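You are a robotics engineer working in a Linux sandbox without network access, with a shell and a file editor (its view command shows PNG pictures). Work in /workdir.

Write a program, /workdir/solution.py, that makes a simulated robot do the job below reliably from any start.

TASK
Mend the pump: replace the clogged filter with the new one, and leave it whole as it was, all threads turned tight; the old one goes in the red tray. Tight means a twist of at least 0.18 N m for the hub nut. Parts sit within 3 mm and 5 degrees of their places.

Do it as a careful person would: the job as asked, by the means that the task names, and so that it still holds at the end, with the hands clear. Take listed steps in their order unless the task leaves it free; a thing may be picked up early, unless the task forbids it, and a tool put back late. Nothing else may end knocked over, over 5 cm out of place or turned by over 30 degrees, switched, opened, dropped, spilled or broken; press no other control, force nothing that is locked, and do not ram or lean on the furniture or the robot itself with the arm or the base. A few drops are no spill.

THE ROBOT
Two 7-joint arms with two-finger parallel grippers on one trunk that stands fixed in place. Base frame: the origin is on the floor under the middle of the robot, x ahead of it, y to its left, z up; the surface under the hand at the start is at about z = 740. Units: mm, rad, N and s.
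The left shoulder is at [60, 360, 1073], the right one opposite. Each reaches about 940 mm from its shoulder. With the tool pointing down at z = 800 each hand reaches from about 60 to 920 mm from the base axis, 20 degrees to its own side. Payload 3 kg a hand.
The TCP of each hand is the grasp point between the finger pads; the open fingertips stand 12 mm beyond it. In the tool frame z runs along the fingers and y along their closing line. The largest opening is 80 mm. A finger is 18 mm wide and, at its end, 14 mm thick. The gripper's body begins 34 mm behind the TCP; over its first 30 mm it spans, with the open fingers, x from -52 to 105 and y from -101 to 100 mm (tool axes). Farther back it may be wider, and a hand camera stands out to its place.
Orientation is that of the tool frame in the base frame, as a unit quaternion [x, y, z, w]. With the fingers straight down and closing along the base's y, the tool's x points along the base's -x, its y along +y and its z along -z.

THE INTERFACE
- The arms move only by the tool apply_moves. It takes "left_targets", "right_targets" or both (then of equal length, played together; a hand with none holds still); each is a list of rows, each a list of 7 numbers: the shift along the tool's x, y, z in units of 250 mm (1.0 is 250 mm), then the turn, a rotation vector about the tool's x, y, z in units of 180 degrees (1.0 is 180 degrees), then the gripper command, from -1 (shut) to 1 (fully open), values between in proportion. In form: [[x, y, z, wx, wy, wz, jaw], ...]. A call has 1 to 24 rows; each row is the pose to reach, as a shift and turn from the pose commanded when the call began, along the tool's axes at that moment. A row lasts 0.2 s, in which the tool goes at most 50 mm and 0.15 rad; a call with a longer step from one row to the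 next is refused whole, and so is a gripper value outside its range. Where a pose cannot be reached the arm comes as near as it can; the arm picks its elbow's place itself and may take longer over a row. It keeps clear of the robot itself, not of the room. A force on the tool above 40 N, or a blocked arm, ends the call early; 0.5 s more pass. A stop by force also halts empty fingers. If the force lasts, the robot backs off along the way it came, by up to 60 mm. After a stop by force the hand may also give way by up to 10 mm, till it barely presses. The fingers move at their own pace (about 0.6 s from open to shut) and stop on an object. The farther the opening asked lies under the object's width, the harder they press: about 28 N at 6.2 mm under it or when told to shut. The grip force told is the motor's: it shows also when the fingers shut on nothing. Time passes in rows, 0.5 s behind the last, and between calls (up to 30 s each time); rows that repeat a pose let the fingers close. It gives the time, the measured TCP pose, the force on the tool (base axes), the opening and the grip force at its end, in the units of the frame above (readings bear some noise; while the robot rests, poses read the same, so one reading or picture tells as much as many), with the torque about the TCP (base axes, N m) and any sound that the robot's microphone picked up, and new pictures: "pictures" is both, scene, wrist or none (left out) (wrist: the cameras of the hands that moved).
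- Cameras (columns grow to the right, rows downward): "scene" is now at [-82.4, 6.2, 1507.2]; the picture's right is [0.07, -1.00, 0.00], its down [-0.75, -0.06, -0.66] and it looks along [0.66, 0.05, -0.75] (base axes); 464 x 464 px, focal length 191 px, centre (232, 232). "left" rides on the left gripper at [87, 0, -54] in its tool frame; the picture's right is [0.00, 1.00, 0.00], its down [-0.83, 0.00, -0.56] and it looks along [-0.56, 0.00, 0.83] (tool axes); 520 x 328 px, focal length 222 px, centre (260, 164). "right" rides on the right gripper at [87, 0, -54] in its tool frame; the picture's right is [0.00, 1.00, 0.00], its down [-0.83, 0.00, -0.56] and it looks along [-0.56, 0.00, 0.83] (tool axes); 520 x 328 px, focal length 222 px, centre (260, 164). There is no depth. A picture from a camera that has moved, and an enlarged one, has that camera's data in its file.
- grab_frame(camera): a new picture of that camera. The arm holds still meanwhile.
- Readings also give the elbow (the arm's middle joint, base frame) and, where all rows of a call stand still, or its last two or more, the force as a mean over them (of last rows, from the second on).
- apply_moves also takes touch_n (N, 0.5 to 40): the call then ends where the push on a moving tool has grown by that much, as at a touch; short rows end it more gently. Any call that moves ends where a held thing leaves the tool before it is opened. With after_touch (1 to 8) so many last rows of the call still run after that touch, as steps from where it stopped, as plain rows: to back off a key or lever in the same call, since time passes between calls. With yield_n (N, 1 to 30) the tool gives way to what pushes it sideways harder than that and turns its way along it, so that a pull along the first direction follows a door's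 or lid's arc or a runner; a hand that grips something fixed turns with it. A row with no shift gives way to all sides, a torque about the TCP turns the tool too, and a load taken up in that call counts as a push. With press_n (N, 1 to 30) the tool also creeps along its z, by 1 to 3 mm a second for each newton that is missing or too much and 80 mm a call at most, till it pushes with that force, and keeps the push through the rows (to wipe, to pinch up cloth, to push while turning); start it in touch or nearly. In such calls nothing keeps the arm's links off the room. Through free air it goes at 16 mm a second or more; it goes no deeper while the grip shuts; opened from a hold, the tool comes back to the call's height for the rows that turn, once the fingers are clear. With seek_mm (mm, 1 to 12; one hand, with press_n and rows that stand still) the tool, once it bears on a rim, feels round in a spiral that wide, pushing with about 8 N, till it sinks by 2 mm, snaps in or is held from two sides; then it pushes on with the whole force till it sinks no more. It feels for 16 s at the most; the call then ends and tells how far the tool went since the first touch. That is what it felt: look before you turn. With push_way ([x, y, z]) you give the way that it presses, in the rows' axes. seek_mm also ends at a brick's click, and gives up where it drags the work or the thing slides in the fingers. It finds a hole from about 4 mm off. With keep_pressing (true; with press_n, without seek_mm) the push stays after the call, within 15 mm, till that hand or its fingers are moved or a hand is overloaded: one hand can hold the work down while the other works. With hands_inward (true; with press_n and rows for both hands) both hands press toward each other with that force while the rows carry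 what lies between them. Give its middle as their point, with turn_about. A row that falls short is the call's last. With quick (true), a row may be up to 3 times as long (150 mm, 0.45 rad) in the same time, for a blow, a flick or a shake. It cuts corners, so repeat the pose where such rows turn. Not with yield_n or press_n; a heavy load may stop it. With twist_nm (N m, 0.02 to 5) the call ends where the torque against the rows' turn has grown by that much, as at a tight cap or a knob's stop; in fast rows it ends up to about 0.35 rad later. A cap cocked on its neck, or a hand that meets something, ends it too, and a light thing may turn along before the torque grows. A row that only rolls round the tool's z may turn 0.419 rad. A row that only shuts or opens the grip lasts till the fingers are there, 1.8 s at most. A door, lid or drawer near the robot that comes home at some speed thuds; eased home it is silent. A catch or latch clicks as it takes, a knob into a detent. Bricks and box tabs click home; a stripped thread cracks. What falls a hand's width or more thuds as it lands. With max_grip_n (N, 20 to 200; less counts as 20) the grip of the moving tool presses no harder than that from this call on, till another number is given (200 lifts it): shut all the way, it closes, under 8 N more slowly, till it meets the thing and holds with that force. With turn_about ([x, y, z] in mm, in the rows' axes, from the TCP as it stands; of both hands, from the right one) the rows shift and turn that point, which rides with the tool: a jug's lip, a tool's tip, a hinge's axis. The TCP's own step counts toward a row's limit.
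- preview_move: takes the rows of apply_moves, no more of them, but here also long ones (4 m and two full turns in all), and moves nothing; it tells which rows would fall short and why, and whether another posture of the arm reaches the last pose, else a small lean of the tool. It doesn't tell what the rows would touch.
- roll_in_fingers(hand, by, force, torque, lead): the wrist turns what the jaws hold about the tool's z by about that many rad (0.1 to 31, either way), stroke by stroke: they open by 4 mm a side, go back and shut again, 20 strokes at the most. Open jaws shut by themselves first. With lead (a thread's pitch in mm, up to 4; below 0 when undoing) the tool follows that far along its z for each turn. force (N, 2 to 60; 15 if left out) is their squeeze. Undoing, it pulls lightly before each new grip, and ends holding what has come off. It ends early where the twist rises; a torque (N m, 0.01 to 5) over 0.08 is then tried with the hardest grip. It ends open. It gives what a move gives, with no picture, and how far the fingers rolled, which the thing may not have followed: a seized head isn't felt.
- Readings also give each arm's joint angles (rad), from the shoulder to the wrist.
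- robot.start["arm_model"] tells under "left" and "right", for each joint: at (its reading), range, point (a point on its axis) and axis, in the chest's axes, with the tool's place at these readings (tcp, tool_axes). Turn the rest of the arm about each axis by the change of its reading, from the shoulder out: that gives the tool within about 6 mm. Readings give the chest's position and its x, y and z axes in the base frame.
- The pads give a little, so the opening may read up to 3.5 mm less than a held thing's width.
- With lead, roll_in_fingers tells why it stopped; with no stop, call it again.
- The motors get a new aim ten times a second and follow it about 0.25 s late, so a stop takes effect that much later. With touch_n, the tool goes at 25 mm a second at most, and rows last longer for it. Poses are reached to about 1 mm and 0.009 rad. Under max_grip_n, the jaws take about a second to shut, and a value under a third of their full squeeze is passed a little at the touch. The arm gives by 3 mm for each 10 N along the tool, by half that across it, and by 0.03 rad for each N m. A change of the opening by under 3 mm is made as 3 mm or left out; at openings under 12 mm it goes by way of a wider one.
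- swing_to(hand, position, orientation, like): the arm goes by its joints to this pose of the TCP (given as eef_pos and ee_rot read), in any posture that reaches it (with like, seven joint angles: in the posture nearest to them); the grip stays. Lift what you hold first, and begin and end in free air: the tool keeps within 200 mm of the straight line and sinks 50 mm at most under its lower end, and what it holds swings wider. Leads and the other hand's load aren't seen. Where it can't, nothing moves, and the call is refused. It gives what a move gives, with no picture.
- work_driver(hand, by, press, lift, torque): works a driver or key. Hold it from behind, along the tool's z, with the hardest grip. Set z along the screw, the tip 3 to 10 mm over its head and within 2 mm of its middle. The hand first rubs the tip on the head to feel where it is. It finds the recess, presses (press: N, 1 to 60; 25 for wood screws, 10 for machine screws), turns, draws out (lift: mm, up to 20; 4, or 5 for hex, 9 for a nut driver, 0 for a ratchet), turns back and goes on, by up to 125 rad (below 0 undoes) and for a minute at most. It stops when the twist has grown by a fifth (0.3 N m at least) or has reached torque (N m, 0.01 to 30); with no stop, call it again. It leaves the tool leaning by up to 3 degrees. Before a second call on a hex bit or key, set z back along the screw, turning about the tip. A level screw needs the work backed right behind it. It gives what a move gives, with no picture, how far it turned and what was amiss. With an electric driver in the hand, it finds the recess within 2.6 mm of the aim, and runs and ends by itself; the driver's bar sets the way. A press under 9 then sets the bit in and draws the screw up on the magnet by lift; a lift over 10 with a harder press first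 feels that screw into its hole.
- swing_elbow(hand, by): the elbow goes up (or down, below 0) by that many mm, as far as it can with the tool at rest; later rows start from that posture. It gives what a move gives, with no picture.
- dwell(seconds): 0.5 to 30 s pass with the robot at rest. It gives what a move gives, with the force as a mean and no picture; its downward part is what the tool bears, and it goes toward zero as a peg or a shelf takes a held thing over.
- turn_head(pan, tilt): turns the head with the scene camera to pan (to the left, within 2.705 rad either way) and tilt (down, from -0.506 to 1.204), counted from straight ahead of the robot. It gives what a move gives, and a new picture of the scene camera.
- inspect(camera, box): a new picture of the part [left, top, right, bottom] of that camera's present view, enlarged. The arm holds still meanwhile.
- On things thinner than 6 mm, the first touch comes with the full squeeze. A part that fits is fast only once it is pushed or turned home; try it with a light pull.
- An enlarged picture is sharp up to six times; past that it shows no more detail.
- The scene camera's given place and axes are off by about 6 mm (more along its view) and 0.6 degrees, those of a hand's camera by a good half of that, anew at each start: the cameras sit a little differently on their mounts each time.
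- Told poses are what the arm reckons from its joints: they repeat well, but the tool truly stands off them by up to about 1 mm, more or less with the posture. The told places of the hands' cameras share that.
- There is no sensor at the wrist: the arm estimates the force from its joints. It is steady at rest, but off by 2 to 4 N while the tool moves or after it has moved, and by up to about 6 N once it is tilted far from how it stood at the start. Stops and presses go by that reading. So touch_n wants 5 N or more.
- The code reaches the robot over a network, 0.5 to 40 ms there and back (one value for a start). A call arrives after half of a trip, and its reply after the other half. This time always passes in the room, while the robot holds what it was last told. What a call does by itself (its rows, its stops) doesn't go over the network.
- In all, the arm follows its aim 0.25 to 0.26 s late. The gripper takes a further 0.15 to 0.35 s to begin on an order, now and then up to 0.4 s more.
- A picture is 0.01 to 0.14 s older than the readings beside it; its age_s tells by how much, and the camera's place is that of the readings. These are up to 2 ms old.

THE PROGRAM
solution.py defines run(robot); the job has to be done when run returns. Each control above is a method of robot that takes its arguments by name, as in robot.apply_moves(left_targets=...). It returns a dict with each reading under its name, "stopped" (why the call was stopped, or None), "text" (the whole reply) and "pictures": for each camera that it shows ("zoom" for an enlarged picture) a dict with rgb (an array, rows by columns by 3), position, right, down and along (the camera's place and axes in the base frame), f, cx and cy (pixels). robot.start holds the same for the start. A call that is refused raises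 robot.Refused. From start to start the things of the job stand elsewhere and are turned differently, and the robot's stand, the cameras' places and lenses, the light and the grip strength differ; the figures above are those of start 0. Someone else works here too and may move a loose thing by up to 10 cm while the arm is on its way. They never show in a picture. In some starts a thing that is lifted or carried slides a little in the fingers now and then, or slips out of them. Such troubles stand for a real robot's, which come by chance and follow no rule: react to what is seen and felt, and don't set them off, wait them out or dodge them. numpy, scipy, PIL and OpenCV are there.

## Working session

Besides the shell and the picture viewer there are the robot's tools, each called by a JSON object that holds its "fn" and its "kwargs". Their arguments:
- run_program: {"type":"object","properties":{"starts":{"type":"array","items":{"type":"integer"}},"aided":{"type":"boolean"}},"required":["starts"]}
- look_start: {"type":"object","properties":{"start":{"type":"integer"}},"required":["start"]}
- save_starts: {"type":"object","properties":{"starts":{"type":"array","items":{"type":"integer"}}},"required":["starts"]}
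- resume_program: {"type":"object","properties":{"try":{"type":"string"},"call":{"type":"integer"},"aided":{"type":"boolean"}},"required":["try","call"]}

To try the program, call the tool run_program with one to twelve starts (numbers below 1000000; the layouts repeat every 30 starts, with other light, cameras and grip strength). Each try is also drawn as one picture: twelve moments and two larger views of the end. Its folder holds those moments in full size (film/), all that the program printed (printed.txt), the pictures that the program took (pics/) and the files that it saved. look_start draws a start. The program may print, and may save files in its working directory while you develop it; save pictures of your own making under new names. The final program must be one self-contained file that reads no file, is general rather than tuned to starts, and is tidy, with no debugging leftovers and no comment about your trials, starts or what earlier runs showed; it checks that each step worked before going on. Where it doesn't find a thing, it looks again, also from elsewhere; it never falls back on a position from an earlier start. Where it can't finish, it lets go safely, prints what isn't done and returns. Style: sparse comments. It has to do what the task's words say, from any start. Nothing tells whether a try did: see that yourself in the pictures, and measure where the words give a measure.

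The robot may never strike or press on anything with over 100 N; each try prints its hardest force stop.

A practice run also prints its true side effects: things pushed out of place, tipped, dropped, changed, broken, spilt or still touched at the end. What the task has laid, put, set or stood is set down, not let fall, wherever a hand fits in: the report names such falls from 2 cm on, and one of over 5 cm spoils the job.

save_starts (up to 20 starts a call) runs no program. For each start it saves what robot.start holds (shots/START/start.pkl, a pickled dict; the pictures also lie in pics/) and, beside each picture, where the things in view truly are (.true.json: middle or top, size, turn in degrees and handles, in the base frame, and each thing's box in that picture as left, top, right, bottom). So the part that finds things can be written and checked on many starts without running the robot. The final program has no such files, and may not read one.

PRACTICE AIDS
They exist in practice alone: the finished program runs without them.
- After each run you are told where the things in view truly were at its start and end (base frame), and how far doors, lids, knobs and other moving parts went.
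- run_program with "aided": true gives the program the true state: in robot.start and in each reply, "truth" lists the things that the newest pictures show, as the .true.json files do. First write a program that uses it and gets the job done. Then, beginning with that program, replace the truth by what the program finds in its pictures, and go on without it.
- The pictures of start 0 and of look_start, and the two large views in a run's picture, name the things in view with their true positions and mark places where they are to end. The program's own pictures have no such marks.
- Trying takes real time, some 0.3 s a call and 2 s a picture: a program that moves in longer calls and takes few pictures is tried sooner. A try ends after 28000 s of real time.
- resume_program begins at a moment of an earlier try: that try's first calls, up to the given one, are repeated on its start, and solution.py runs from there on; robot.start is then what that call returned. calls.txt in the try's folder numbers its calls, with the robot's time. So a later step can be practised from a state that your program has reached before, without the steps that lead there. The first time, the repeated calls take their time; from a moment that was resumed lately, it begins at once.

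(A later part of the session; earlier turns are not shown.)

```bash
cd /workdir; cat src/c_job.py
```

```text
TIGHT = 0.18
STROKE = 4.8
LEAD = PITCH * STROKE / (2 * np.pi)


class Job:
    def __init__(self, robot):
        self.rig = Rig(robot)
        self.left, self.right = Hand(self.rig, "left"), Hand(self.rig, "right")
        self.places = {}

    def steps(self):
        return [("find the pump", self.survey),
                ("take the hub nut off", self.remove_nut),
                ("take the spray arm off", self.remove_arm),
                ("put the clogged filter in the red tray", self.remove_filter),
                ("fit the new filter", self.fit_filter),
                ("put the spray arm back", self.fit_arm),
                ("screw the hub nut on tight", self.fit_nut),
                ("take the hands clear", self.right.rest)]

    # Looking

    def vantages(self, hand, near, hints):
        """Takes the hand to ever wider viewpoints; yields the view, the point aimed at and the reach round it."""
        def aims():
            if near is not None:
                yield near, 900, 60
                yield near, 1000, 170
            for hint in hints():
                yield hint, 960, 130
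            for x, y in ((550, 0), (550, 300), (400, 150), (700, 150), (400, 400), (700, 400), (400, -100)):
                yield np.array([x, y * hand.sign, 0.0]), 1020, 200

        for aim, z, reach in aims():
            yield hand.look_from(hand.viewpoint(aim, max(z, hand.clear_height), (reach - 60) / 2)), aim, reach

    def identify(self, hand, view, part, guess, loose):
        if part is not PUMP and hand.at_spindle(guess):
            pose = on_spindle(view, part, upright(at_height(hand.pump.pos, guess.pos[2]), guess.yaw))
            if pose:
                return pose
        return recognise(view, part, guess, loose)

    def identify_nut(self, hand, view, guess):
        """The pose of a nut that has gone astray, however it lies; or None. The leaflet shows nuts too."""
        if not hand.may_fetch(guess.pos) or guess.pos[2] > TABLE + 30 and off_pump(guess.pos, hand.pump) > 0:
            return None
        if guess.pos[2] < TABLE + 10 and dark_lumps(view, guess.pos, 20, TABLE + 13):
            for roll in (0.0, 0.8, 1.6, -0.8):
                yaw = hand.bearing(guess.pos) - roll * hand.sign
                hand.unwind()
                near = hand.look_from(upright(at_height(guess.pos - 90 * heading(yaw), hand.clear_height), yaw))
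                for lump in dark_lumps(near, guess.pos, 35, TABLE + 13):
                    pose = lie_of_nut(hand.close_up(near, lump), lump)
                    if pose:
                        return pose
        return self.identify(hand, view, NUT, guess, True)

    def find_arm_on_edge(self, hand, view, aim, reach):
        bar, _ = blue_bar(view, aim, reach + 60)
        if bar is None or not hand.may_fetch(bar.pos):
            return None
        hand.unwind()
        return arm_on_edge(hand.look_from(hand.easiest(bar, np.pi).raised(hand.clear_height - bar.pos[2])), bar.pos)

    def hints(self, hand, part, foot):
        """Where the scene camera shows things like this part."""
        middle = np.array([480.0, 100.0 * hand.sign])
        return [guess.pos for guess in spot(self.rig.overview(), part, middle, 480, foot, 3)]

    def find(self, hand, part, near, feet, loose):
        for view, aim, reach in self.vantages(hand, near, lambda: self.hints(hand, part, feet[0])):
            for foot in feet:
                for guess in spot(view, part, aim, reach, foot):
                    if part is NUT:
                        pose = self.identify_nut(hand, view, guess)
                    else:
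                        pose = self.identify(hand, view, part, guess, loose)
                    if pose:
                        return pose
            pose = part is ARM and self.find_arm_on_edge(hand, view, aim, reach)
            if pose:
                return pose
        raise Trouble(f"the {part.name} is not to be found")

    def find_astray(self, hand, part, near):
        """Finds a part that is not where it was left; a toppled one is turned upright."""
        for attempt in range(12):
            hand.set_gap(80)
            if part is NUT:
                lump = nut_on_filter(hand.look_from(hand.easiest(hand.pump, np.pi).raised(160)), hand.pump)
                if lump:
                    near = self.take_clear(hand, NUT, lump, attempt).pos
                    continue
            pose = self.find(hand, part, near, TABLE + np.arange(3.0, 130.0, 14.0), True)
            if pose.tilt < 1:
                return pose
            near = self.tip_nut(hand, pose, attempt) if part is NUT else self.tip_arm(hand, pose)
        raise Trouble(f"the {part.name} does not come upright")

    def find_tray(self, hand, near):
        """The tray's middle, measured from right above it. A filter in the fingers would hide it."""
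        def hints():
            hint = spot_tray(self.rig.overview(), np.array([560.0, -250.0]), 450)
            return [] if hint is None else [hint]

        hand.set_gap(80)
        for view, aim, reach in self.vantages(hand, near, hints):
            rough = spot_tray(view, aim, reach + 60)
            tray = None if rough is None else spot_tray(hand.look_from(hand.over(rough, 930)), rough, 45)
            if tray is not None:
                note("tray", rough, tray)
                return tray
        raise Trouble("the red tray is not to be found")

    def calibrate(self, hand, near):
        """Measures the pump and the hand camera's mount together. Gives the views that it took."""
        for first, aim, reach in self.vantages(hand, near, lambda: self.hints(hand, PUMP, TABLE + GASKET_HEIGHT)):
            rough, views = sight_pump(first, aim, reach), []
            if rough is None:
                continue
            for roll, height, ahead, pitch in ((-1.6, 170, 0, 0), (-0.8, 110, -70, 0), (0, 95, 0, 0),
                                               (0.8, 150, 20, 0.3), (1.6, 100, 0, 0)):
                pose = upright(at_height(rough.pos, TABLE + GASKET_HEIGHT + height),
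                               hand.wrist_middle(rough.pos) - roll * hand.sign)
                hand.travel(pose.nudged(np.array([ahead, 0, 0, 0, pitch, 0])))
                views.append(hand.look())
            measured = measure_pump(views, rough.pos)
            if measured:
                hand.pump, hand.mount = measured
                for view in views:
                    view.camera = view.camera.nudged(hand.mount)
                return views
        raise Trouble("the pump is not to be found")

    def watch_pump(self, hand, view):
        """Measures the pump anew. Tells whether it still stands where it stood."""
        before = hand.pump
        seen = recognise(view, PUMP, before, least=0.25)
        note("pump", seen and seen.pos)
        hand.pump = seen or self.find(hand, PUMP, before.pos, [before.pos[2]], False).turned_to(before.yaw)
        return seen is not None and flat_distance(seen.pos, before.pos) < 4

    def look_at_pump(self, hand, yaw):
        for _ in range(4):
            hand.travel(hand.pump.raised(95).turned_to(yaw))
            view = hand.look()
            if self.watch_pump(hand, view):
                return view
        raise Trouble("the pump does not stand still")

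    def watch_load(self, hand, view):
        """Measures the part in the fingers anew. Tells whether it sits as it sat."""
        before = hand.held
        seen = in_fingers(view, hand.part, hand.pose, before)
        note("load", seen and (seen.pos, np.degrees(rotvec(seen.rot)), seen is before))
        hand.held = seen or before
        return hand.held is before

    def seated(self, hand, part, foot):
        """Looks, from several sides if need be, whether the part is down at this height over the gasket."""
        hand.set_gap(80)
        for roll in (0.0, 0.9, -0.9):
            view = self.look_at_pump(hand, hand.bearing(hand.pump.pos) + roll)
            seen = on_spindle(view, part, hand.pump.raised(foot))
            note("SEATED", part.name, seen and (seen.pos - hand.pump.raised(foot).pos, np.degrees([seen.tilt, wrap(seen.yaw - hand.pump.yaw, part.period or ANY_TURN)])))
            if seen and np.linalg.norm(seen.pos - hand.pump.raised(foot).pos) < 2.2:
                return part is not ARM or abs(wrap(seen.yaw - hand.pump.yaw, np.pi)) < 0.07
        return False

    # Handling

    def grip(self, hand, part, pose):
        """Grips a part that lies at this pose. Tells whether it sits well in the fingers."""
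        grasp = hand.grasp(part, pose)
        hand.set_gap(part.width + 22)
        hand.travel(Pose(pose.along(part.height + 18).pos, grasp.rot))
        hand.feel(grasp)
        held = hand.pose.inverse() @ pose
        held.pos[1] = 0
        if np.linalg.norm(hand.pose.pos - grasp.pos) < 3.5 and hand.shut(part.width):
            hand.held = held if hand.at_spindle(pose) else in_fingers(hand.look(), part, hand.pose, held)
            note("grip", part.name, held.pos, hand.held and (hand.held.pos, np.degrees(rotvec(hand.held.rot))))
            if hand.held and np.linalg.norm(hand.held.pos - held.pos) < 4:
                hand.part = part
                return True
        self.let_go(hand, part)
        return False

    def take_clear(self, hand, part, pose, choice):
        """Takes a part that is hard to get at to a free place, by a makeshift hold. Gives where it then lies."""
        if part is ARM:
            width = 26.5
            holds = [pose.nudged(np.array([x, 0, 14, 0, 0, yaw]))
                     for x, yaw in product((-125, -80, 80, 125), (0, np.pi))]
        else:
            width = part.width
            holds = [pose.along(part.hold + rise).turned_to(yaw).pitched(pitch)
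                     for rise, yaw, pitch in product((2, 9), np.arange(12) * np.pi / 6, (0, 0.3, -0.3, 0.6))]

        def cost(hold):
            roll = abs(wrap(hold.yaw - hand.wrist_middle(hold.pos)))
            if roll > 2.8 or flat_distance(hold.along(370).pos, hand.shoulder) > REACH:
                return np.inf
            off = 0.04 * flat_distance(hold.pos, pose.pos) + 0.3 * (hold.pos[2] - pose.pos[2])
            return hand.overlap(hold, part is NUT) + roll + 3 * hold.tilt + off

        hand.set_gap(width + 14)
        grasp = sorted(holds, key=cost)[choice % len(holds)]
        note("CLEAR", part.name, grasp.pos, np.degrees([grasp.yaw, grasp.tilt]), np.sort([cost(hold) for hold in holds])[:4])
        hand.travel(grasp.along((hand.clear_height - grasp.pos[2]) / grasp.axis[2]))
        hand.feel(grasp)
        if np.linalg.norm(hand.pose.pos - grasp.pos) < 7 and (hand.shut(width) or 15 < hand.gap < width):
            hand.part, hand.held = part, hand.pose.inverse() @ pose
            with suppress(Slip):
                self.lift(hand)
                self.park(hand, self.free_place(hand, [], part is NUT))
                hand.unwind()
                return self.places[part]
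        hand.open(width + 14)
        hand.go(hand.pose.along(45), 15.0)
        return pose

    def let_go(self, hand, part):
        hand.open(part.width + 16)
        hand.go(hand.pose.along(45))

    def pick(self, hand, part, pose, loose=False):
        """Takes hold of a part that was last seen at this pose."""
        misses, choice = 0, 0
        for _ in range(12):
            hand.set_gap(part.width + 22)
            above = hand.easiest(upright(pose.pos, pose.yaw), np.pi if part is ARM else ANY_TURN)
            if hand.at_spindle(pose):
                view = self.look_at_pump(hand, above.yaw)
            else:
                hand.travel(above.raised(hand.clear_height - pose.pos[2]))
                hand.unwind()
                if not hand.overlap(above.raised(part.height + 45), part is NUT):
                    hand.travel(above.raised(part.height + 50))
                view = hand.look()
            seen = self.identify(hand, view, part, pose, loose)
            note("pick", part.name, pose.pos, seen and (seen.pos, np.degrees([seen.tilt, seen.yaw])))
            if seen is None:
                pose, loose = self.find_astray(hand, part, pose.pos), True
            elif flat_distance(seen.pos, pose.pos) > 10:
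                pose = seen
            elif not hand.at_spindle(seen) and (misses > 1 or hand.overlap(hand.grasp(part, seen), part is NUT) > 2):
                pose = self.take_clear(hand, part, seen, choice)
                loose, misses, choice = False, 0, choice + 1
            elif self.grip(hand, part, seen):
                return
            else:
                pose, misses = seen, misses + 1
        raise Trouble(f"the {part.name} cannot be gripped")

    def pick_off_pump(self, hand, part, foot):
        hand.set_gap(part.width + 22)
        self.look_at_pump(hand, hand.easiest(hand.pump, part.period or ANY_TURN).yaw)
        if not self.grip(hand, part, hand.pump.raised(foot)):
            self.pick(hand, part, hand.pump.raised(foot))

    def deliver(self, hand, action):
        """Lifts the gripped part and takes it where it belongs, fetching it again if it slips."""
        part = hand.part
        for _ in range(5):
            try:
                self.lift(hand)
                return action()
            except Slip:
                note("SLIP", part.name, hand.pose.pos)
                hand.open(80)
                self.pick(hand, part, self.find_astray(hand, part, hand.pose.pos), True)
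        raise Trouble(f"the {part.name} keeps slipping")

    def lift(self, hand):
        if hand.at_spindle(hand.load):
            hand.go(hand.pose.raised(max(hand.pump.pos[2] + STUD_TOP + 12 - hand.load.pos[2], 5)), 6.0)
        else:
            hand.go(hand.pose.raised(20), 8.0)

    def carry(self, hand, goal):
        """Takes the part in the fingers to this pose, up to turns that do not show. Gives the hand's pose."""
        tool = (goal if hand.part is ARM else hand.easiest_for_load(goal)) @ hand.held.inverse()
        hand.travel(tool)
        return tool

    def lower(self, hand, tool, foot, force=7.0):
        """Lowers the part under this pose till it touches, at most a little past this height.

        Gives what is still missing.
        """
        hand.feel(tool.raised(foot - 2.5 - (tool @ hand.held).pos[2]), force)
        return hand.load.pos[2] - foot

    def set_down(self, hand, goal):
        """Tells whether the part found level ground at this pose; if not, it stays in the fingers."""
        part = hand.part
        self.carry(hand, goal.raised(38))
        if not self.watch_load(hand, hand.look()):
            self.carry(hand, goal.raised(38))
        if self.lower(hand, hand.pose, goal.pos[2]) > 5:
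            hand.go(hand.pose.raised(30))
            return False
        self.places[part] = hand.load
        self.let_go(hand, part)
        return True

    def free_place(self, hand, taken, roomy=False):
        """A place on the table for the part in the fingers; the nut leaves the best one to the spray arm."""
        taken = taken + [pose.pos for part, pose in self.places.items() if part is not hand.part]
        for stand_aside in (roomy, True):
            if stand_aside:
                hand.travel(upright((520, 400 * hand.sign, 1000)))
            search = partial(bare_place, self.rig.overview(), hand.pump, hand.shoulder)
            place = search(0, 130, taken, 130) if roomy else search(280, 65, taken)
            if hand.part is not ARM and not (roomy and place):
                kept = [place.pos + k * heading(place.yaw) for k in range(-140, 141, 35)] if place else []
                place = search(0, 65, taken + kept)
            if place:
                return place
        raise Trouble("there is no free place on the table")

    def park(self, hand, place):
        taken = []
        for _ in range(3):
            if self.set_down(hand, hand.easiest_for_load(place)):
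                return
            taken.append(place.pos)
            place = self.free_place(hand, taken)
        raise Trouble(f"the {hand.part.name} cannot be set down")

    def put_aside(self, hand):
        """Parks the part that has come off the pump, and sees that it lies there."""
        part, place = hand.part, self.free_place(hand, [])
        self.deliver(hand, lambda: self.park(hand, place))
        if not recognise(hand.look(), part, self.places[part]):
            note("PARKED NOT SEEN")
            self.places[part] = self.find_astray(hand, part, self.places[part].pos)
        hand.unwind()

    def discard(self, hand, tray):
        """Sets the clogged filter into the tray, or on the table if it meets the rim."""
        if not self.set_down(hand, upright(tray).raised(4)):
            note("RIM", hand.load.pos)
            self.park(hand, self.free_place(hand, [], True))

    def thread_on(self, hand, yaw, ledge):
        """Lowers the part's bore over the spindle, past the ledge at this height over the gasket."""
        for _ in range(4):
            self.carry(hand, hand.pump.raised(STUD_TOP + 14).turned_to(yaw))
            view = hand.look()
            self.watch_load(hand, view)
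            if not self.watch_pump(hand, view):
                continue
            tool = self.carry(hand, hand.pump.raised(STUD_TOP + 6).turned_to(yaw))
            foot = hand.pump.pos[2] + ledge - 5
            if self.lower(hand, tool, foot) > 3 and self.lower(hand, tool, foot, 15) > 3:
                note("SEEK", hand.load.pos)
                hand.play(hand.still(3), press_n=9, seek_mm=2.5)
            note("threaded", hand.load.pos)
            if hand.load.pos[2] - foot < 3:
                return
            self.lift(hand)
        raise Trouble(f"the {hand.part.name} does not go onto the spindle")

    def push_filter_on(self, hand):
        """The palm would meet the stud before the filter is home, so the fingertips push it the last bit."""
        self.thread_on(hand, hand.pump.yaw, COLLAR_TOP)
        hand.feel(hand.pose.raised(hand.pump.pos[2] + STUD_TOP - PALM + 3 - hand.pose.pos[2]), 28)
        above = upright(at_height(hand.pump.pos, hand.load.pos[2] + NEW.height + FINGERTIP + 12), hand.pose.yaw)
        hand.open(NEW.width + 12)
        hand.go(above)
        hand.open(31)
        home = hand.pump.raised(FILTER_SEAT + NEW.height + FINGERTIP).turned_to(above.yaw)
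        # The arm's give turns the depth asked into a push of about 2 N for each mm.
        for depth in (6, 12):
            hand.feel(home.raised(-depth), 32)
            note("pressed", hand.pose.pos - home.pos, hand.reading("contact_force"))
            missing = hand.pose.pos[2] - home.pos[2]
            hand.go(hand.pose.raised(30), 6.0)
            if missing < 1.5:
                break

    def lay_arm_on(self, hand):
        self.thread_on(hand, hand.easiest_for_load(hand.pump).yaw, SHOULDER)
        self.lower(hand, hand.pose, hand.pump.pos[2] + COLLAR_TOP)
        self.let_go(hand, ARM)

    def tip_arm(self, hand, pose):
        """Pushes a spray arm that stands on its edge over onto its underside. Gives about where it then lies."""
        along = np.arctan2(pose.rot[1, 0], pose.rot[0, 0])
        astride = hand.easiest(upright(at_height(pose.along(-13).pos, TABLE + 26 + FINGERTIP), along), np.pi)
        hand.travel(astride.raised(25))
        hand.feel(astride)
        # On a level way, the pad's friction would keep the arm from tipping.
        hand.feel(Pose(astride.pos - 34 * pose.axis + 24 * UP, astride.rot))
        hand.go(hand.pose.raised(30), 8.0)
        return pose.along(-20).pos

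    def mount(self, hand, part, pose, foot, action):
        """Puts a part on the spindle, and again if it is not seen at its seat."""
        for attempt in range(3):
            self.pick(hand, part, pose, part is NEW or attempt > 0)
            self.deliver(hand, lambda: action(hand))
            if self.seated(hand, part, foot):
                return
            pose = self.find_astray(hand, part, hand.pump.pos)
        raise Trouble(f"the {part.name} does not come to its seat")

    # The nut

    def tip_nut(self, hand, pose, attempt):
        """Sets a toppled nut down with the hand leaning, so that it tips a quarter turn. Gives about where."""
        middle = pose.along(NUT.height / 2).pos
        if pose.tilt < 2.4:
            grasp = upright(middle, np.arctan2(-pose.axis[1], -pose.axis[0])).along(6)
        else:
            grasp = hand.easiest(upright(middle), ANY_TURN).pitched(-0.35).along(7)
        hand.set_gap(NUT.width + 22)
        hand.unwind()
        if hand.overlap(grasp, True) > 2:
            return self.take_clear(hand, NUT, upright(at_height(middle, TABLE)), attempt).pos
        hand.travel(grasp.along(35))
        hand.feel(grasp)
        if hand.shut(NUT.width):
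            hand.part, hand.held = NUT, upright(-23 * UP)
            with suppress(Slip):
                self.lift(hand)
                place = self.free_place(hand, [], True)
                place = place.turned_to(min(hand.bearing(place.pos) + 2.9, np.pi))
                hand.travel(place.raised(hand.clear_height - TABLE))
                hand.travel(place.raised(50).pitched(0.87))
                hand.feel(place.raised(17).pitched(0.87))
        near = hand.pose.pos
        self.let_go(hand, NUT)
        hand.unwind()
        return near

    def at_nut(self, hand, foot, roll):
        return hand.pump.raised(foot + NUT.hold).turned_to(hand.wrist_middle(hand.pump.pos) + roll)

    def reach_nut(self, hand, foot, roll):
        hand.set_gap(NUT.width + 16)
        self.look_at_pump(hand, self.at_nut(hand, foot, roll).yaw)
        hand.go(self.at_nut(hand, foot + 22, roll))
        hand.feel(self.at_nut(hand, foot, roll))

    def grip_nut(self, hand, foot, roll):
        """Takes a new grip on the nut on its stud, with the wrist at this roll from its middle."""
        back = roll - wrap(hand.pose.yaw - hand.wrist_middle(hand.pump.pos))
        if abs(back) > 0.15:
            hand.open(NUT.width + 13)
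            hand.roll(back)
        for _ in range(3):
            hand.play([hand.row(self.at_nut(hand, foot, roll))])
            if hand.shut(NUT.width):
                return
            self.let_go(hand, NUT)
            self.reach_nut(hand, foot, roll)
        raise Trouble("the hub nut cannot be gripped")

    def unscrew(self, hand):
        """Undoes the nut till it follows a light pull, and ends holding it."""
        foot = SHOULDER
        self.reach_nut(hand, foot, -STROKE / 2)
        for stroke in range(14):
            self.grip_nut(hand, foot, -STROKE / 2)
            hand.roll(STROKE, LEAD)
            foot = min(foot + LEAD, THREAD_START)
            if stroke >= 6:
                start = hand.pose
                hand.move(start.raised(2.8), 2.0)
                note("pull", stroke, hand.pose.pos[2] - start.pos[2], hand.reading("contact_force"))
                if hand.pose.pos[2] - start.pos[2] > 1.1 and hand.move(start.raised(6), 1.5, touch_n=7):
                    hand.part, hand.held = NUT, upright(-NUT.hold * UP)
                    return
        raise Trouble("the hub nut does not come off")

    def screw_on(self, hand):
        """Runs the nut down in long strokes, slowly where its seat is near, and tightens it."""
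        foot, unloaded = THREAD_START, []
        for _ in range(16):
            self.grip_nut(hand, foot, STROKE / 2)
            unloaded.append(hand.twist)
            if foot - SHOULDER > LEAD:
                free = hand.roll(-STROKE, -LEAD, twist_nm=0.35)
            else:
                free = all(hand.roll(-STROKE / 2, 0, 0.13, twist_nm=0.25) for _ in range(2))
            foot = max(foot - LEAD, SHOULDER)
            if free:
                unloaded.append(hand.twist)
            elif self.tighten(hand, foot, np.median(unloaded)):
                return
        raise Trouble("the hub nut does not get tight")

    def tighten(self, hand, foot, unloaded):
        """Turns on in small steps to about twice the twist that counts as tight.

        The reading drifts, so the twist must also be felt to fall away when the fingers open.
        """
        self.grip_nut(hand, foot, 0.7)
        twists = [0.0] * 4
        for step in range(36):
            hand.roll(-0.04)
            twists.append(hand.twist - unloaded)
            note("twist", step, round(twists[-1], 2), round(unloaded, 2), hand.gap)
            if np.mean(twists[-4:]) > 1.8 * TIGHT or np.mean(twists[-2:]) > 2.5 * TIGHT:
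                loaded = hand.twist
                hand.open(NUT.width + 13)
                note("TIGHT", np.array(twists[-4:]), round(loaded - hand.twist, 2))
                if loaded - hand.twist > 1.3 * TIGHT:
                    return True
                hand.shut(NUT.width)
                twists = [0.0] * 4
            elif step >= 15 and np.mean(np.sort(twists)[-3:]) < 1.2 * TIGHT:
                break
        return False

    # The steps

    def survey(self):
        self.left.rest()
        self.right.rest()
        views = self.calibrate(self.right, None)
        seat = with_blades(views[0], self.right.pump.raised(COLLAR_TOP))
        arm, _, _ = fit(views, ARM.outlines[:1], seat, (0, 0, 0, 0, 0, 0.1))
        self.right.pump = self.right.pump.turned_to(arm.yaw)
        note("blades", np.degrees(arm.yaw))

    def remove_nut(self):
        self.unscrew(self.right)
        self.put_aside(self.right)

    def remove_arm(self):
        self.pick_off_pump(self.right, ARM, COLLAR_TOP)
        self.put_aside(self.right)

    def remove_filter(self):
        hand = self.right
        tray = self.find_tray(hand, None)
        hand.unwind()
        self.pick_off_pump(hand, OLD, FILTER_SEAT)
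        # The stud keeps the fingers high on the collar; eased up a little, the filter gives a deeper hold.
        with suppress(Slip):
            hand.go(hand.pose.raised(12), 3.0)
        hand.open(OLD.width + 22)
        self.pick(hand, OLD, hand.pump.raised(FILTER_SEAT + 6))
        for _ in range(4):
            self.deliver(hand, lambda: self.discard(hand, tray))
            old = self.places[OLD]
            old = recognise(hand.look(), OLD, old, True) or self.find_astray(hand, OLD, old.pos)
            tray = self.find_tray(hand, tray)
            note("IN TRAY", old.pos - tray, np.degrees(old.tilt))
            if flat_distance(old.pos, tray) < 30 and old.pos[2] < TABLE + 14:
                hand.rest()
                hand.unwind()
                return
            self.pick(hand, OLD, old, True)
        raise Trouble("the clogged filter does not stay in the tray")

    def fit_filter(self):
        hand = self.left
        hand.pump = self.right.pump
        self.calibrate(hand, hand.pump.pos)
        hand.pump = hand.pump.turned_to(self.right.pump.yaw)
        self.mount(hand, NEW, self.find(hand, NEW, None, [TABLE + 8], True), FILTER_SEAT, self.push_filter_on)
        hand.rest()

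    def fit_arm(self):
        self.mount(self.right, ARM, self.places[ARM], COLLAR_TOP, self.lay_arm_on)

    def fit_nut(self):
        hand = self.right
        for attempt in range(3):
            if attempt:
                self.remove_nut()
            self.pick(hand, NUT, self.places[NUT])
            self.deliver(hand, lambda: self.thread_on(hand, 0, STUD_TOP))
            hand.open(NUT.width + 13)
            self.screw_on(hand)
            self.let_go(hand, NUT)
            if self.seated(hand, NUT, SHOULDER):
                return
        raise Trouble("the hub nut does not come to its seat")

    def give_up(self):
        """Sets down what the hands hold, and takes them clear."""
        troubles = (Trouble, self.rig.robot.Refused)
        for hand in (self.left, self.right):
            with suppress(*troubles):
                if hand.part:
                    self.lift(hand)
                    self.park(hand, self.free_place(hand, []))
            with suppress(*troubles):
                if hand.part:
                    self.lower(hand, hand.pose, TABLE)
            with suppress(*troubles):
                hand.open(hand.gap + 16)
                hand.rest()


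def run(robot):
    job = Job(robot)
    steps = job.steps()
    for index, (_, step) in enumerate(steps):
        try:
            step()
        except (Trouble, robot.Refused) as trouble:
            job.give_up()
            print(f"Stopped: {trouble}. Not done: {'; '.join(name for name, _ in steps[index:])}.")
            return
    print("The pump is mended.")
```

```bash
cd /workdir; cat src/b_motion.py; cat al.sh lg.sh sm.sh; cat build.py
```

```text
PALM, FINGERTIP = 34.0, 12.0
NEAREST, REACH = 285.0, 790.0
ANY_TURN = 0.01
# The underside of the gripper's body and of its camera.
GRIPPER = np.array([(x, y, PALM) for x in range(-105, 53, 12) for y in range(-100, 101, 10)
                    if min(abs(x), abs(y)) < 35])


class Trouble(Exception):
    """The job cannot go on."""


class Slip(Trouble):
    """The part has left the fingers."""


class OutOfReach(Trouble):
    """The arm has fallen short of a pose."""


class Rig:
    """The robot, with its latest readings and its scene camera."""

    def __init__(self, robot):
        self.robot = robot
        self.readings = dict(robot.start)
        self.hue = View(robot.start["pictures"]["scene"]).hue
        self.box = None

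    def call(self, control, **arguments):
        reply = getattr(self.robot, control)(**arguments)
        self.readings.update(reply)
        return reply

    def overview(self):
        """An enlarged picture of the table."""
        if self.box is None:
            view = View(self.call("turn_head", pan=0.0, tilt=0.85)["pictures"]["scene"])
            corners = view.pixels(np.array([(x, y, TABLE) for x in (220, 900) for y in (-620, 620)], float))
            size = view.rgb.shape[1::-1]
            self.box = [int(edge) for edge in (*np.maximum(corners.min(0), 0), *np.minimum(corners.max(0), size))]
        return View(self.call("inspect", camera="scene", box=self.box)["pictures"]["zoom"], hue=self.hue)


class Hand:
    """One arm. Its poses have z up along the fingers, so that upright means pointing down."""

    def __init__(self, rig, side):
        self.rig, self.side = rig, side
        self.sign = 1 if side == "left" else -1
        self.shoulder = np.array([60.0, 360.0 * self.sign, 1073.0])
        self.hue = View(rig.robot.start["pictures"][side]).hue
        self.mount = np.zeros(6)
        self.jaw = 1.0
        self.pump = None
        self.part = None
        self.held = None

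    def reading(self, name):
        return self.rig.readings[f"{self.side}_{name}"]

    @property
    def pose(self):
        rot = Rotation.from_quat(self.reading("ee_rot")).as_matrix()
        return Pose(np.array(self.reading("eef_pos"), float), rot @ DOWN)

    @property
    def gap(self):
        return self.reading("finger_gap")

    @property
    def twist(self):
        return self.reading("wrist_torque")[2]

    @property
    def lost_hold(self):
        return "left the tool" in (self.rig.readings["stopped"] or "")

    @property
    def load(self):
        """The pose of the part in the fingers."""
        return self.pose @ self.held

    @property
    def clear_height(self):
        """From this height on, the fingers and what they hold pass over the pump."""
        return TABLE + GASKET_HEIGHT + STUD_TOP + 15 + max(-self.held.pos[2] if self.part else 0, 12)

    def at_spindle(self, pose):
        return flat_distance(pose.pos, self.pump.pos) < 10

    def may_fetch(self, point):
        """Whether the point is within reach and short of the leaflet, whose pictures look like the parts."""
        return point[0] < self.pump.pos[0] + 130 and flat_distance(point, self.shoulder) < REACH

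    def bearing(self, point):
        return float(np.arctan2(point[1] - self.shoulder[1], point[0] - self.shoulder[0]))

    def wrist_middle(self, point):
        """The yaw at which the wrist stands in the middle of its range."""
        return self.bearing(point) - 0.87 * self.sign

    def easiest(self, pose, period):
        """Of the poses that differ by turns of this period, one that suits the wrist and spares the pump."""
        easy = self.bearing(pose.pos) - 0.3 * self.sign
        nearest = easy + wrap(pose.yaw - easy, period)
        if self.at_spindle(pose):
            return pose.turned_to(nearest)

        def merit(yaw):
            body = pose.pos + GRIPPER @ turn(UP * yaw).T
            return min(off_pump(body, self.pump).min(), 15) - 6 * abs(yaw - easy)

        turns = max(period, 0.25) * np.arange(-6, 7)
        return pose.turned_to(max(nearest + turns[abs(turns) < 1.6], key=merit))

    def easiest_for_load(self, goal):
        """Of the poses that look alike for the part in the fingers, one that suits the hand."""
        tool = goal @ self.held.inverse()
        return goal.turned_to(goal.yaw + self.easiest(tool, self.part.period or ANY_TURN).yaw - tool.yaw)

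    def grasp(self, part, pose):
        """The hand's pose for the usual grip; on the spindle, the palm has to stay over the stud."""
        hold = part.hold
        if self.at_spindle(pose):
            hold = max(hold, self.pump.pos[2] + STUD_TOP - PALM + 1.5 - pose.pos[2])
        return self.easiest(pose.along(hold), np.pi if part is ARM else ANY_TURN)

    def overlap(self, pose, blades):
        """How deep the gripper would reach into the pump, its spindle and, if they count, the blades."""
        sides = np.outer((-1, 1), 20 * (self.jaw + 1) + np.array([0, 10, 20]))
        points = np.vstack([GRIPPER, *product((-12, 0, 12), sides.flat, [-FINGERTIP])]) @ pose.rot.T + pose.pos
        x, y, z = ((points - self.pump.pos) @ self.pump.rot).T
        depths = [np.minimum(-off_pump(points, self.pump), -z), np.minimum(22 - np.hypot(x, y), STUD_TOP - z),
                  np.min([150 - abs(x), 18 - abs(y), SHOULDER - z], axis=0) * blades]
        return np.maximum(np.max(depths, axis=1), 0).sum()

    def over(self, point, z):
        return upright(at_height(point, z), self.bearing(point))

    def viewpoint(self, aim, z, back):
        """A pose to look at this point from: within reach, and short of what stands behind the pump."""
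        way = heading(self.bearing(aim))
        limit = self.pump.pos[0] + 60 if self.pump else 620
        back = max(back, flat_distance(aim, self.shoulder) - 750, (aim[0] - limit) / max(way[0], 0.3))
        return self.over(aim - back * way, z)

    def look(self):
        return View(self.rig.call("grab_frame", camera=self.side)["pictures"][self.side], self.mount, self.hue)

    def look_from(self, pose):
        """The view from this pose, or from as near to it as the arm gets."""
        outward = max(NEAREST - flat_distance(pose.pos, self.shoulder), 0) * heading(self.bearing(pose.pos))
        with suppress(OutOfReach):
            self.travel(Pose(pose.pos + outward, pose.rot))
        return self.look()

    def close_up(self, view, point):
        """An enlarged picture of what lies round this point of the present view."""
        size = np.array(view.rgb.shape[1::-1])
        middle = np.clip(view.pixels(point), 40, size - 40)
        box = [int(edge) for edge in (*(middle - 40), *(middle + 40))]
        return View(self.rig.call("inspect", camera=self.side, box=box)["pictures"]["zoom"], self.mount, self.hue)

    def row(self, pose):
        change = self.pose.inverse() @ pose
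        return [*(DOWN @ change.pos / 250), *(DOWN @ rotvec(change.rot) / np.pi), self.jaw]

    def still(self, count=1):
        return [[0.0] * 6 + [self.jaw]] * count

    def play(self, rows, **options):
        """Tells whether the rows ran to their end."""
        rows = [[float(number) for number in row] for row in rows]
        reply = self.rig.call("apply_moves", **{f"{self.side}_targets": rows}, **options)
        if self.part and (self.lost_hold or self.gap < 12):
            name, self.part = self.part.name, None
            raise Slip(f"the {name} has slipped")
        if any("out of reach" in key for key in reply):
            raise OutOfReach("a pose is out of reach")
        return not reply["stopped"]

    def way_to(self, goal, step):
        """Poses on the straight way to the goal, never winding the wrist past its ends."""
        ends = []
        for pose in (self.pose, goal):
            middle = self.wrist_middle(pose.pos)
            ends.append(np.array([*pose.pos, *rotvec(lean(pose.axis)), middle + wrap(pose.yaw - middle)]))
        way = ends[1] - ends[0]
        turning = np.linalg.norm(way[3:6]) + abs(way[6])
        count = int(max(np.linalg.norm(way[:3]) / step, turning / 0.14)) + 1
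        stages = [ends[0] + way * min(k / count, 1) for k in range(1, count + 2)]
        return [Pose(stage[:3], turn(stage[3:6]) @ turn(UP * stage[6])) for stage in stages]

    def move(self, goal, step=45.0, **options):
        """Tells whether the hand got to the goal."""
        for _ in range(8):
            poses = self.way_to(goal, step)
            last = len(poses) <= 22
            if not self.play([self.row(pose) for pose in (poses if last else poses[:18])], **options):
                return False
            if last:
                return True
        return False

    def go(self, goal, step=45.0):
        """A stop before the hand has left its place, or for a lost hold, is worth one more try."""
        start = self.pose
        if self.move(goal, step):
            return
        harmless = self.lost_hold or np.linalg.norm(self.pose.pos - start.pos) < 2
        if not (harmless and self.move(goal, step)):
            raise Trouble(f"the {self.side} hand is blocked")

    def travel(self, goal):
        """Goes to a pose by a way that clears the pump."""
        start, clear = self.pose, self.clear_height
        if flat_distance(start.pos, goal.pos) > 15 or np.linalg.norm(rotvec(start.rot.T @ goal.rot)) > 0.15:
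            if start.pos[2] < clear - 5:
                self.go(start.raised(clear - start.pos[2]))
            if goal.pos[2] < clear - 5:
                self.go(goal.raised(clear - goal.pos[2]))
        self.go(goal, 15.0 if goal.pos[2] < clear - 5 else 45.0)

    def unwind(self):
        """Near the shoulder the first and third joints wind up against each other; this undoes it."""
        joints = self.reading("joint angles")
        if abs(joints[2]) < 0.55 or flat_distance(self.pose.pos, self.shoulder) > 560:
            return
        self.go(self.over(self.pose.pos, max(self.pose.pos[2], 950)))
        like = [-self.sign * self.bearing(self.pose.pos), joints[1] * np.cos(joints[2]), 0, joints[3], 0, joints[5], 0]
        with suppress(self.rig.robot.Refused):
            self.rig.call("swing_to", hand=self.side, position=self.reading("eef_pos"),
                          orientation=self.reading("ee_rot"), like=[float(angle) for angle in like])
        note("unwind", joints, self.reading("joint angles"))

    def feel(self, goal, force=7.0):
        """Goes slowly to a pose, or till it touches something."""
        for _ in range(3):
            start = self.pose
            if self.move(goal, 2.2, touch_n=force) or np.linalg.norm(self.pose.pos - start.pos) < 2:
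                break

    def roll(self, angle, rise=0.0, pace=0.4, **options):
        """Turns about the fingers' axis, anticlockwise from above. Tells whether it got there."""
        count = int(np.ceil(abs(angle) / pace))
        return self.play([[0, 0, -rise * k / count / 250, 0, 0, -angle * k / count / np.pi, self.jaw]
                          for k in range(1, count + 1)], **options)

    def set_gap(self, gap):
        """Sets the opening for the moves to come."""
        self.part = None
        self.jaw = min(gap / 40 - 1, 1.0)

    def open(self, gap):
        self.set_gap(gap)
        self.play(self.still())

    def shut(self, width):
        """Tells whether the fingers stopped at this width."""
        self.jaw = -1.0
        self.play(self.still())
        return abs(self.gap - width + 1) < 4

    def rest(self):
        self.set_gap(80)
        self.travel(upright((480, 400 * self.sign, 1040)))
#!/bin/bash
# al.sh RUN N [k]: the log after the last (or k-th) DROP
n=$(grep -n "# DROP" runs/$1/log.txt | { if [ -n "$3" ]; then sed -n "$3p"; else tail -n 1; fi; } | cut -d: -f1)
tail -n +$n runs/$1/log.txt | grep -v "grab_frame\|inspect" | sed 's/q3,7 [^F]*F/F/; s/array//g; s/  */ /g; s/Tz [^ ]* //; s/F \[[^]]*\]//; s/right hand out of reach, approached as far as the arm can/OOR/' | cut -c1-${W:-200} | head -n $2
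#!/bin/bash
# lg.sh RUN FROM N
awk -v a="^$2 " '$0~a{f=1} f' runs/$1/log.txt | sed 's/q3,7 [^F]*F/F/; s/array//g; s/  */ /g; s/Tz [^ ]* //; s/{.touch_n.: \([0-9.]*\)}/t\1/; s/stopped in row/STOP/' | cut -c1-${W:-140} | head -n $3
#!/bin/bash
# summary of the notable lines of runs
for d in "$@"; do echo "== $d: $(head -c 150 runs/$d/printed.txt | head -n 1)"; grep -E "# (SLIP|SEEK|PARKED|IN TRAY|SEATED|TIGHT|pressed|pull|measure)|# load.*(False|None)|# (pump|pick.*|grip.*) None|passed i|blocked|out of reach" runs/$d/log.txt | sed 's/array//g; s/np.float64//g; s/  */ /g' | cut -c1-${W:-130}; done
import sys,re
src=''.join(open(f'/workdir/src/{n}.py').read() for n in('a_vision','b_motion','c_job'))
if sys.argv[1:2]==['final']:
    src=''.join(l for l in src.splitlines(True) if not l.lstrip().startswith('note('))
else:
    extra=f",replay='{sys.argv[1]}',upto={sys.argv[2]}" if len(sys.argv)>2 else ''
    import os; extra+=os.environ.get('X','')
    src=src.replace('def run(robot):','def job_run(robot):')+f'''

import sys,time; sys.path.insert(0,'/workdir')
from dev import Proxy,note
def run(robot):
    p=Proxy(robot{extra})
    try: job_run(p)
    finally: print('calls',p.n,'wall',round(time.time()-p.t0))
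'''
open('/workdir/solution.py','w').write(src)
```

```bash
cd /workdir; ls runs/044_start63; grep -v "twist" runs/044_start63/printed.txt | tail -60 | cut -c1-220
```

```text
calls.txt
film
film.png
log.txt
pics
printed.txt
replies.pkl
solution.py
Stopped: the hub nut does not go onto the spindle. Not done: screw the hub nut on tight; take the hands clear.
calls 309 wall 552
```

```bash
cd /workdir; W=210 ./al.sh 044_start63 75
```

```text
 # DROP hub nut
233 355.9 carry>travel>go r 6 [580.9, 19.5, 890.7]  g 42.5 the held thing left the tool (injected) heard=thud
 TRUE N[468,-18,749] y161 t0 f740
 # SLIP hub nut [580.9 19.5 890.7]
234 357.1 fit_nut>open r 1 [580.7, 19.5, 890.5]  g 79.9 
235 359.6 look_from>travel>go r 10 [581.4, 17.6, 961.5]  g 79.9 
 # on filter []
237 362.6 look_from>travel>go r 12 [580.1, 19.5, 899.9]  g 79.9 
239 364.3 look_from>travel>go r 4 [536.2, -12.5, 999.8]  g 79.9 
241 366.1 look_from>travel>go r 6 [397.8, -76.7, 888.8]  g 79.9 
 # lie 0.99 [467.52 -18.01 739.88] 1 [0.99 0.17 0.04 0. 0. 0. ]
244 367.9 pick>travel>go r 5 [467.7, -18.4, 888.7]  g 55.1 
245 369.9 pick>travel>go r 7 [467.9, -17.8, 809.2]  g 55.1 
 TRUE N[491,-84,749] y157 t0 f740
 # pick hub nut [467.52 -18.01 739.88] None
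247 371.1 look_from>travel>go r 3 [467.6, -17.6, 889.0]  g 79.9 
248 374.4 look_from>travel>go r 14 [580.7, 18.3, 961.8]  g 79.9 
 # on filter []
250 377.2 look_from>travel>go r 11 [467.6, -17.4, 898.9]  g 79.9 
252 378.7 look_from>travel>go r 4 [412.9, -123.9, 889.3]  g 79.9 
 # lie 0.97 [490.74 -83.75 740.09] 1 [0.97 0.25 0.04 0. 0. 0. ]
255 380.1 pick>travel>go r 3 [490.9, -84.1, 888.9]  g 55.1 
256 382.0 pick>travel>go r 7 [491.3, -83.9, 808.7]  g 55.1 
 # pick hub nut [490.74 -83.75 740.09] (([490.25, -84.19, 740.33]), ([ 0.96, -0. ]))
258 383.4 grip>travel>go r 4 [490.1, -83.8, 777.1]  g 55.1 
259 386.4 pick>grip>feel r 12 {'touch_n': 7.0} [490.8, -83.8, 754.4]  g 55.1 
260 388.2 pick>grip>shut r 1 [490.4, -83.7, 754.4]  g 29.9 
 TRUE N[491,-83,750] y164 t0 f740
 # grip hub nut [ -0.42 0. -14.08] (([ -0.42, 0. , -14.08]), ([ 0.04, 0.06, -49.8 ]))
262 389.6 fit_nut>lift>go r 4 [490.3, -83.4, 774.1]  g 29.2 
 TRUE N[491,-83,754] y162 t0 f744
263 391.0 carry>travel>go r 4 [490.1, -83.7, 891.9]  g 29.2 
 TRUE N[491,-83,872] y162 t0 f862
264 392.6 carry>travel>go r 5 [579.6, 18.6, 892.1]  g 29.2 
 TRUE P[587,6,801] y-68 t0 f740 F[580,23,810] y52 t0 f794 A[579,24,838] y-71 t0 f828 N[577,14,873] y164 t27 f855
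 # load None
 # pump [579.68 24.4 801.21]
266 393.9 carry>travel>go r 2 [583.3, 24.0, 894.0]  g 29.2 
 TRUE N[579,18,876] y161 t41 f854
 # load None
 # pump [579.55 24.15 801.21]
268 395.1 carry>travel>go r 2 [583.4, 25.4, 893.8]  g 29.2 
 TRUE F[580,24,810] y52 t0 f794 N[579,19,876] y160 t43 f854
269 396.4 thread_on>lower>feel r 13 {'touch_n': 7.0} [584.3, 26.2, 893.5]  g 29.2 stopped in row 4 (right hand): the force on the tool passed 
 TRUE N[580,20,876] y160 t43 f855
270 398.1 thread_on>lower>feel r 13 {'touch_n': 15} [584.0, 25.8, 893.5]  g 29.2 stopped in row 6 (right hand): the force on the tool changed
 TRUE N[580,19,876] y160 t43 f855
 # SEEK [583.95 25.56 879.42]
271 415.2 fit_nut>thread_on r 3 {'press_n': 9, 'seek_mm': 2.5} [583.6, 21.3, 893.3]  g 29.2 the right tool went since the first touch=[-0.8, -4.6, -0.2]
 TRUE N[579,15,876] y160 t40 f854
 # threaded [583.5 21.08 879.22]
272 416.2 thread_on>lift>go r 2 [580.8, 21.4, 893.5]  g 29.2 
 TRUE N[576,15,876] y161 t41 f854
273 417.1 carry>travel>go r 2 [581.2, 23.4, 893.4]  g 29.2 
 TRUE N[577,17,876] y162 t41 f854
 TRUE P[587,7,801] y-68 t0 f740
 # load None
 # pump [579.59 24.38 801.21]
275 418.5 carry>travel>go r 2 [581.2, 24.7, 893.4]  g 29.2 
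 TRUE F[580,24,809] y52 t0 f794 N[577,18,876] y162 t41 f854
276 419.7 thread_on>lower>feel r 13 {'touch_n': 7.0} [582.3, 25.2, 893.3]  g 29.2 stopped in row 3 (right hand): the force on the tool changed
 TRUE F[580,24,810] y52 t0 f794 N[578,19,876] y162 t41 f854
277 421.3 thread_on>lower>feel r 13 {'touch_n': 15} [582.0, 25.1, 893.3]  g 29.2 stopped in row 5 (right hand): the force on the tool changed
 # SEEK [581.85 24.81 879.22]
278 438.4 fit_nut>thread_on r 3 {'press_n': 9, 'seek_mm': 2.5} [577.4, 26.6, 893.4]  g 29.2 the right tool went since the first touch=[-4.8, 1.4, -0.1]
 TRUE F[580,24,809] y52 t0 f794 N[573,20,876] y162 t40 f854
 # threaded [577.25 26.25 879.32]
279 439.4 thread_on>lift>go r 2 [575.6, 27.3, 894.0]  g 29.2 
 TRUE F[580,24,810] y52 t0 f794 N[571,21,876] y162 t40 f855
280 440.3 carry>travel>go r 2 [580.1, 26.5, 893.2]  g 29.2 
 TRUE F[580,24,809] y52 t0 f794 N[576,20,876] y162 t40 f854
 # load None
 # pump [579.49 24.53 801.21]
282 441.7 carry>travel>go r 2 [580.4, 26.1, 893.2]  g 29.2 
 TRUE N[576,20,876] y162 t39 f854
```

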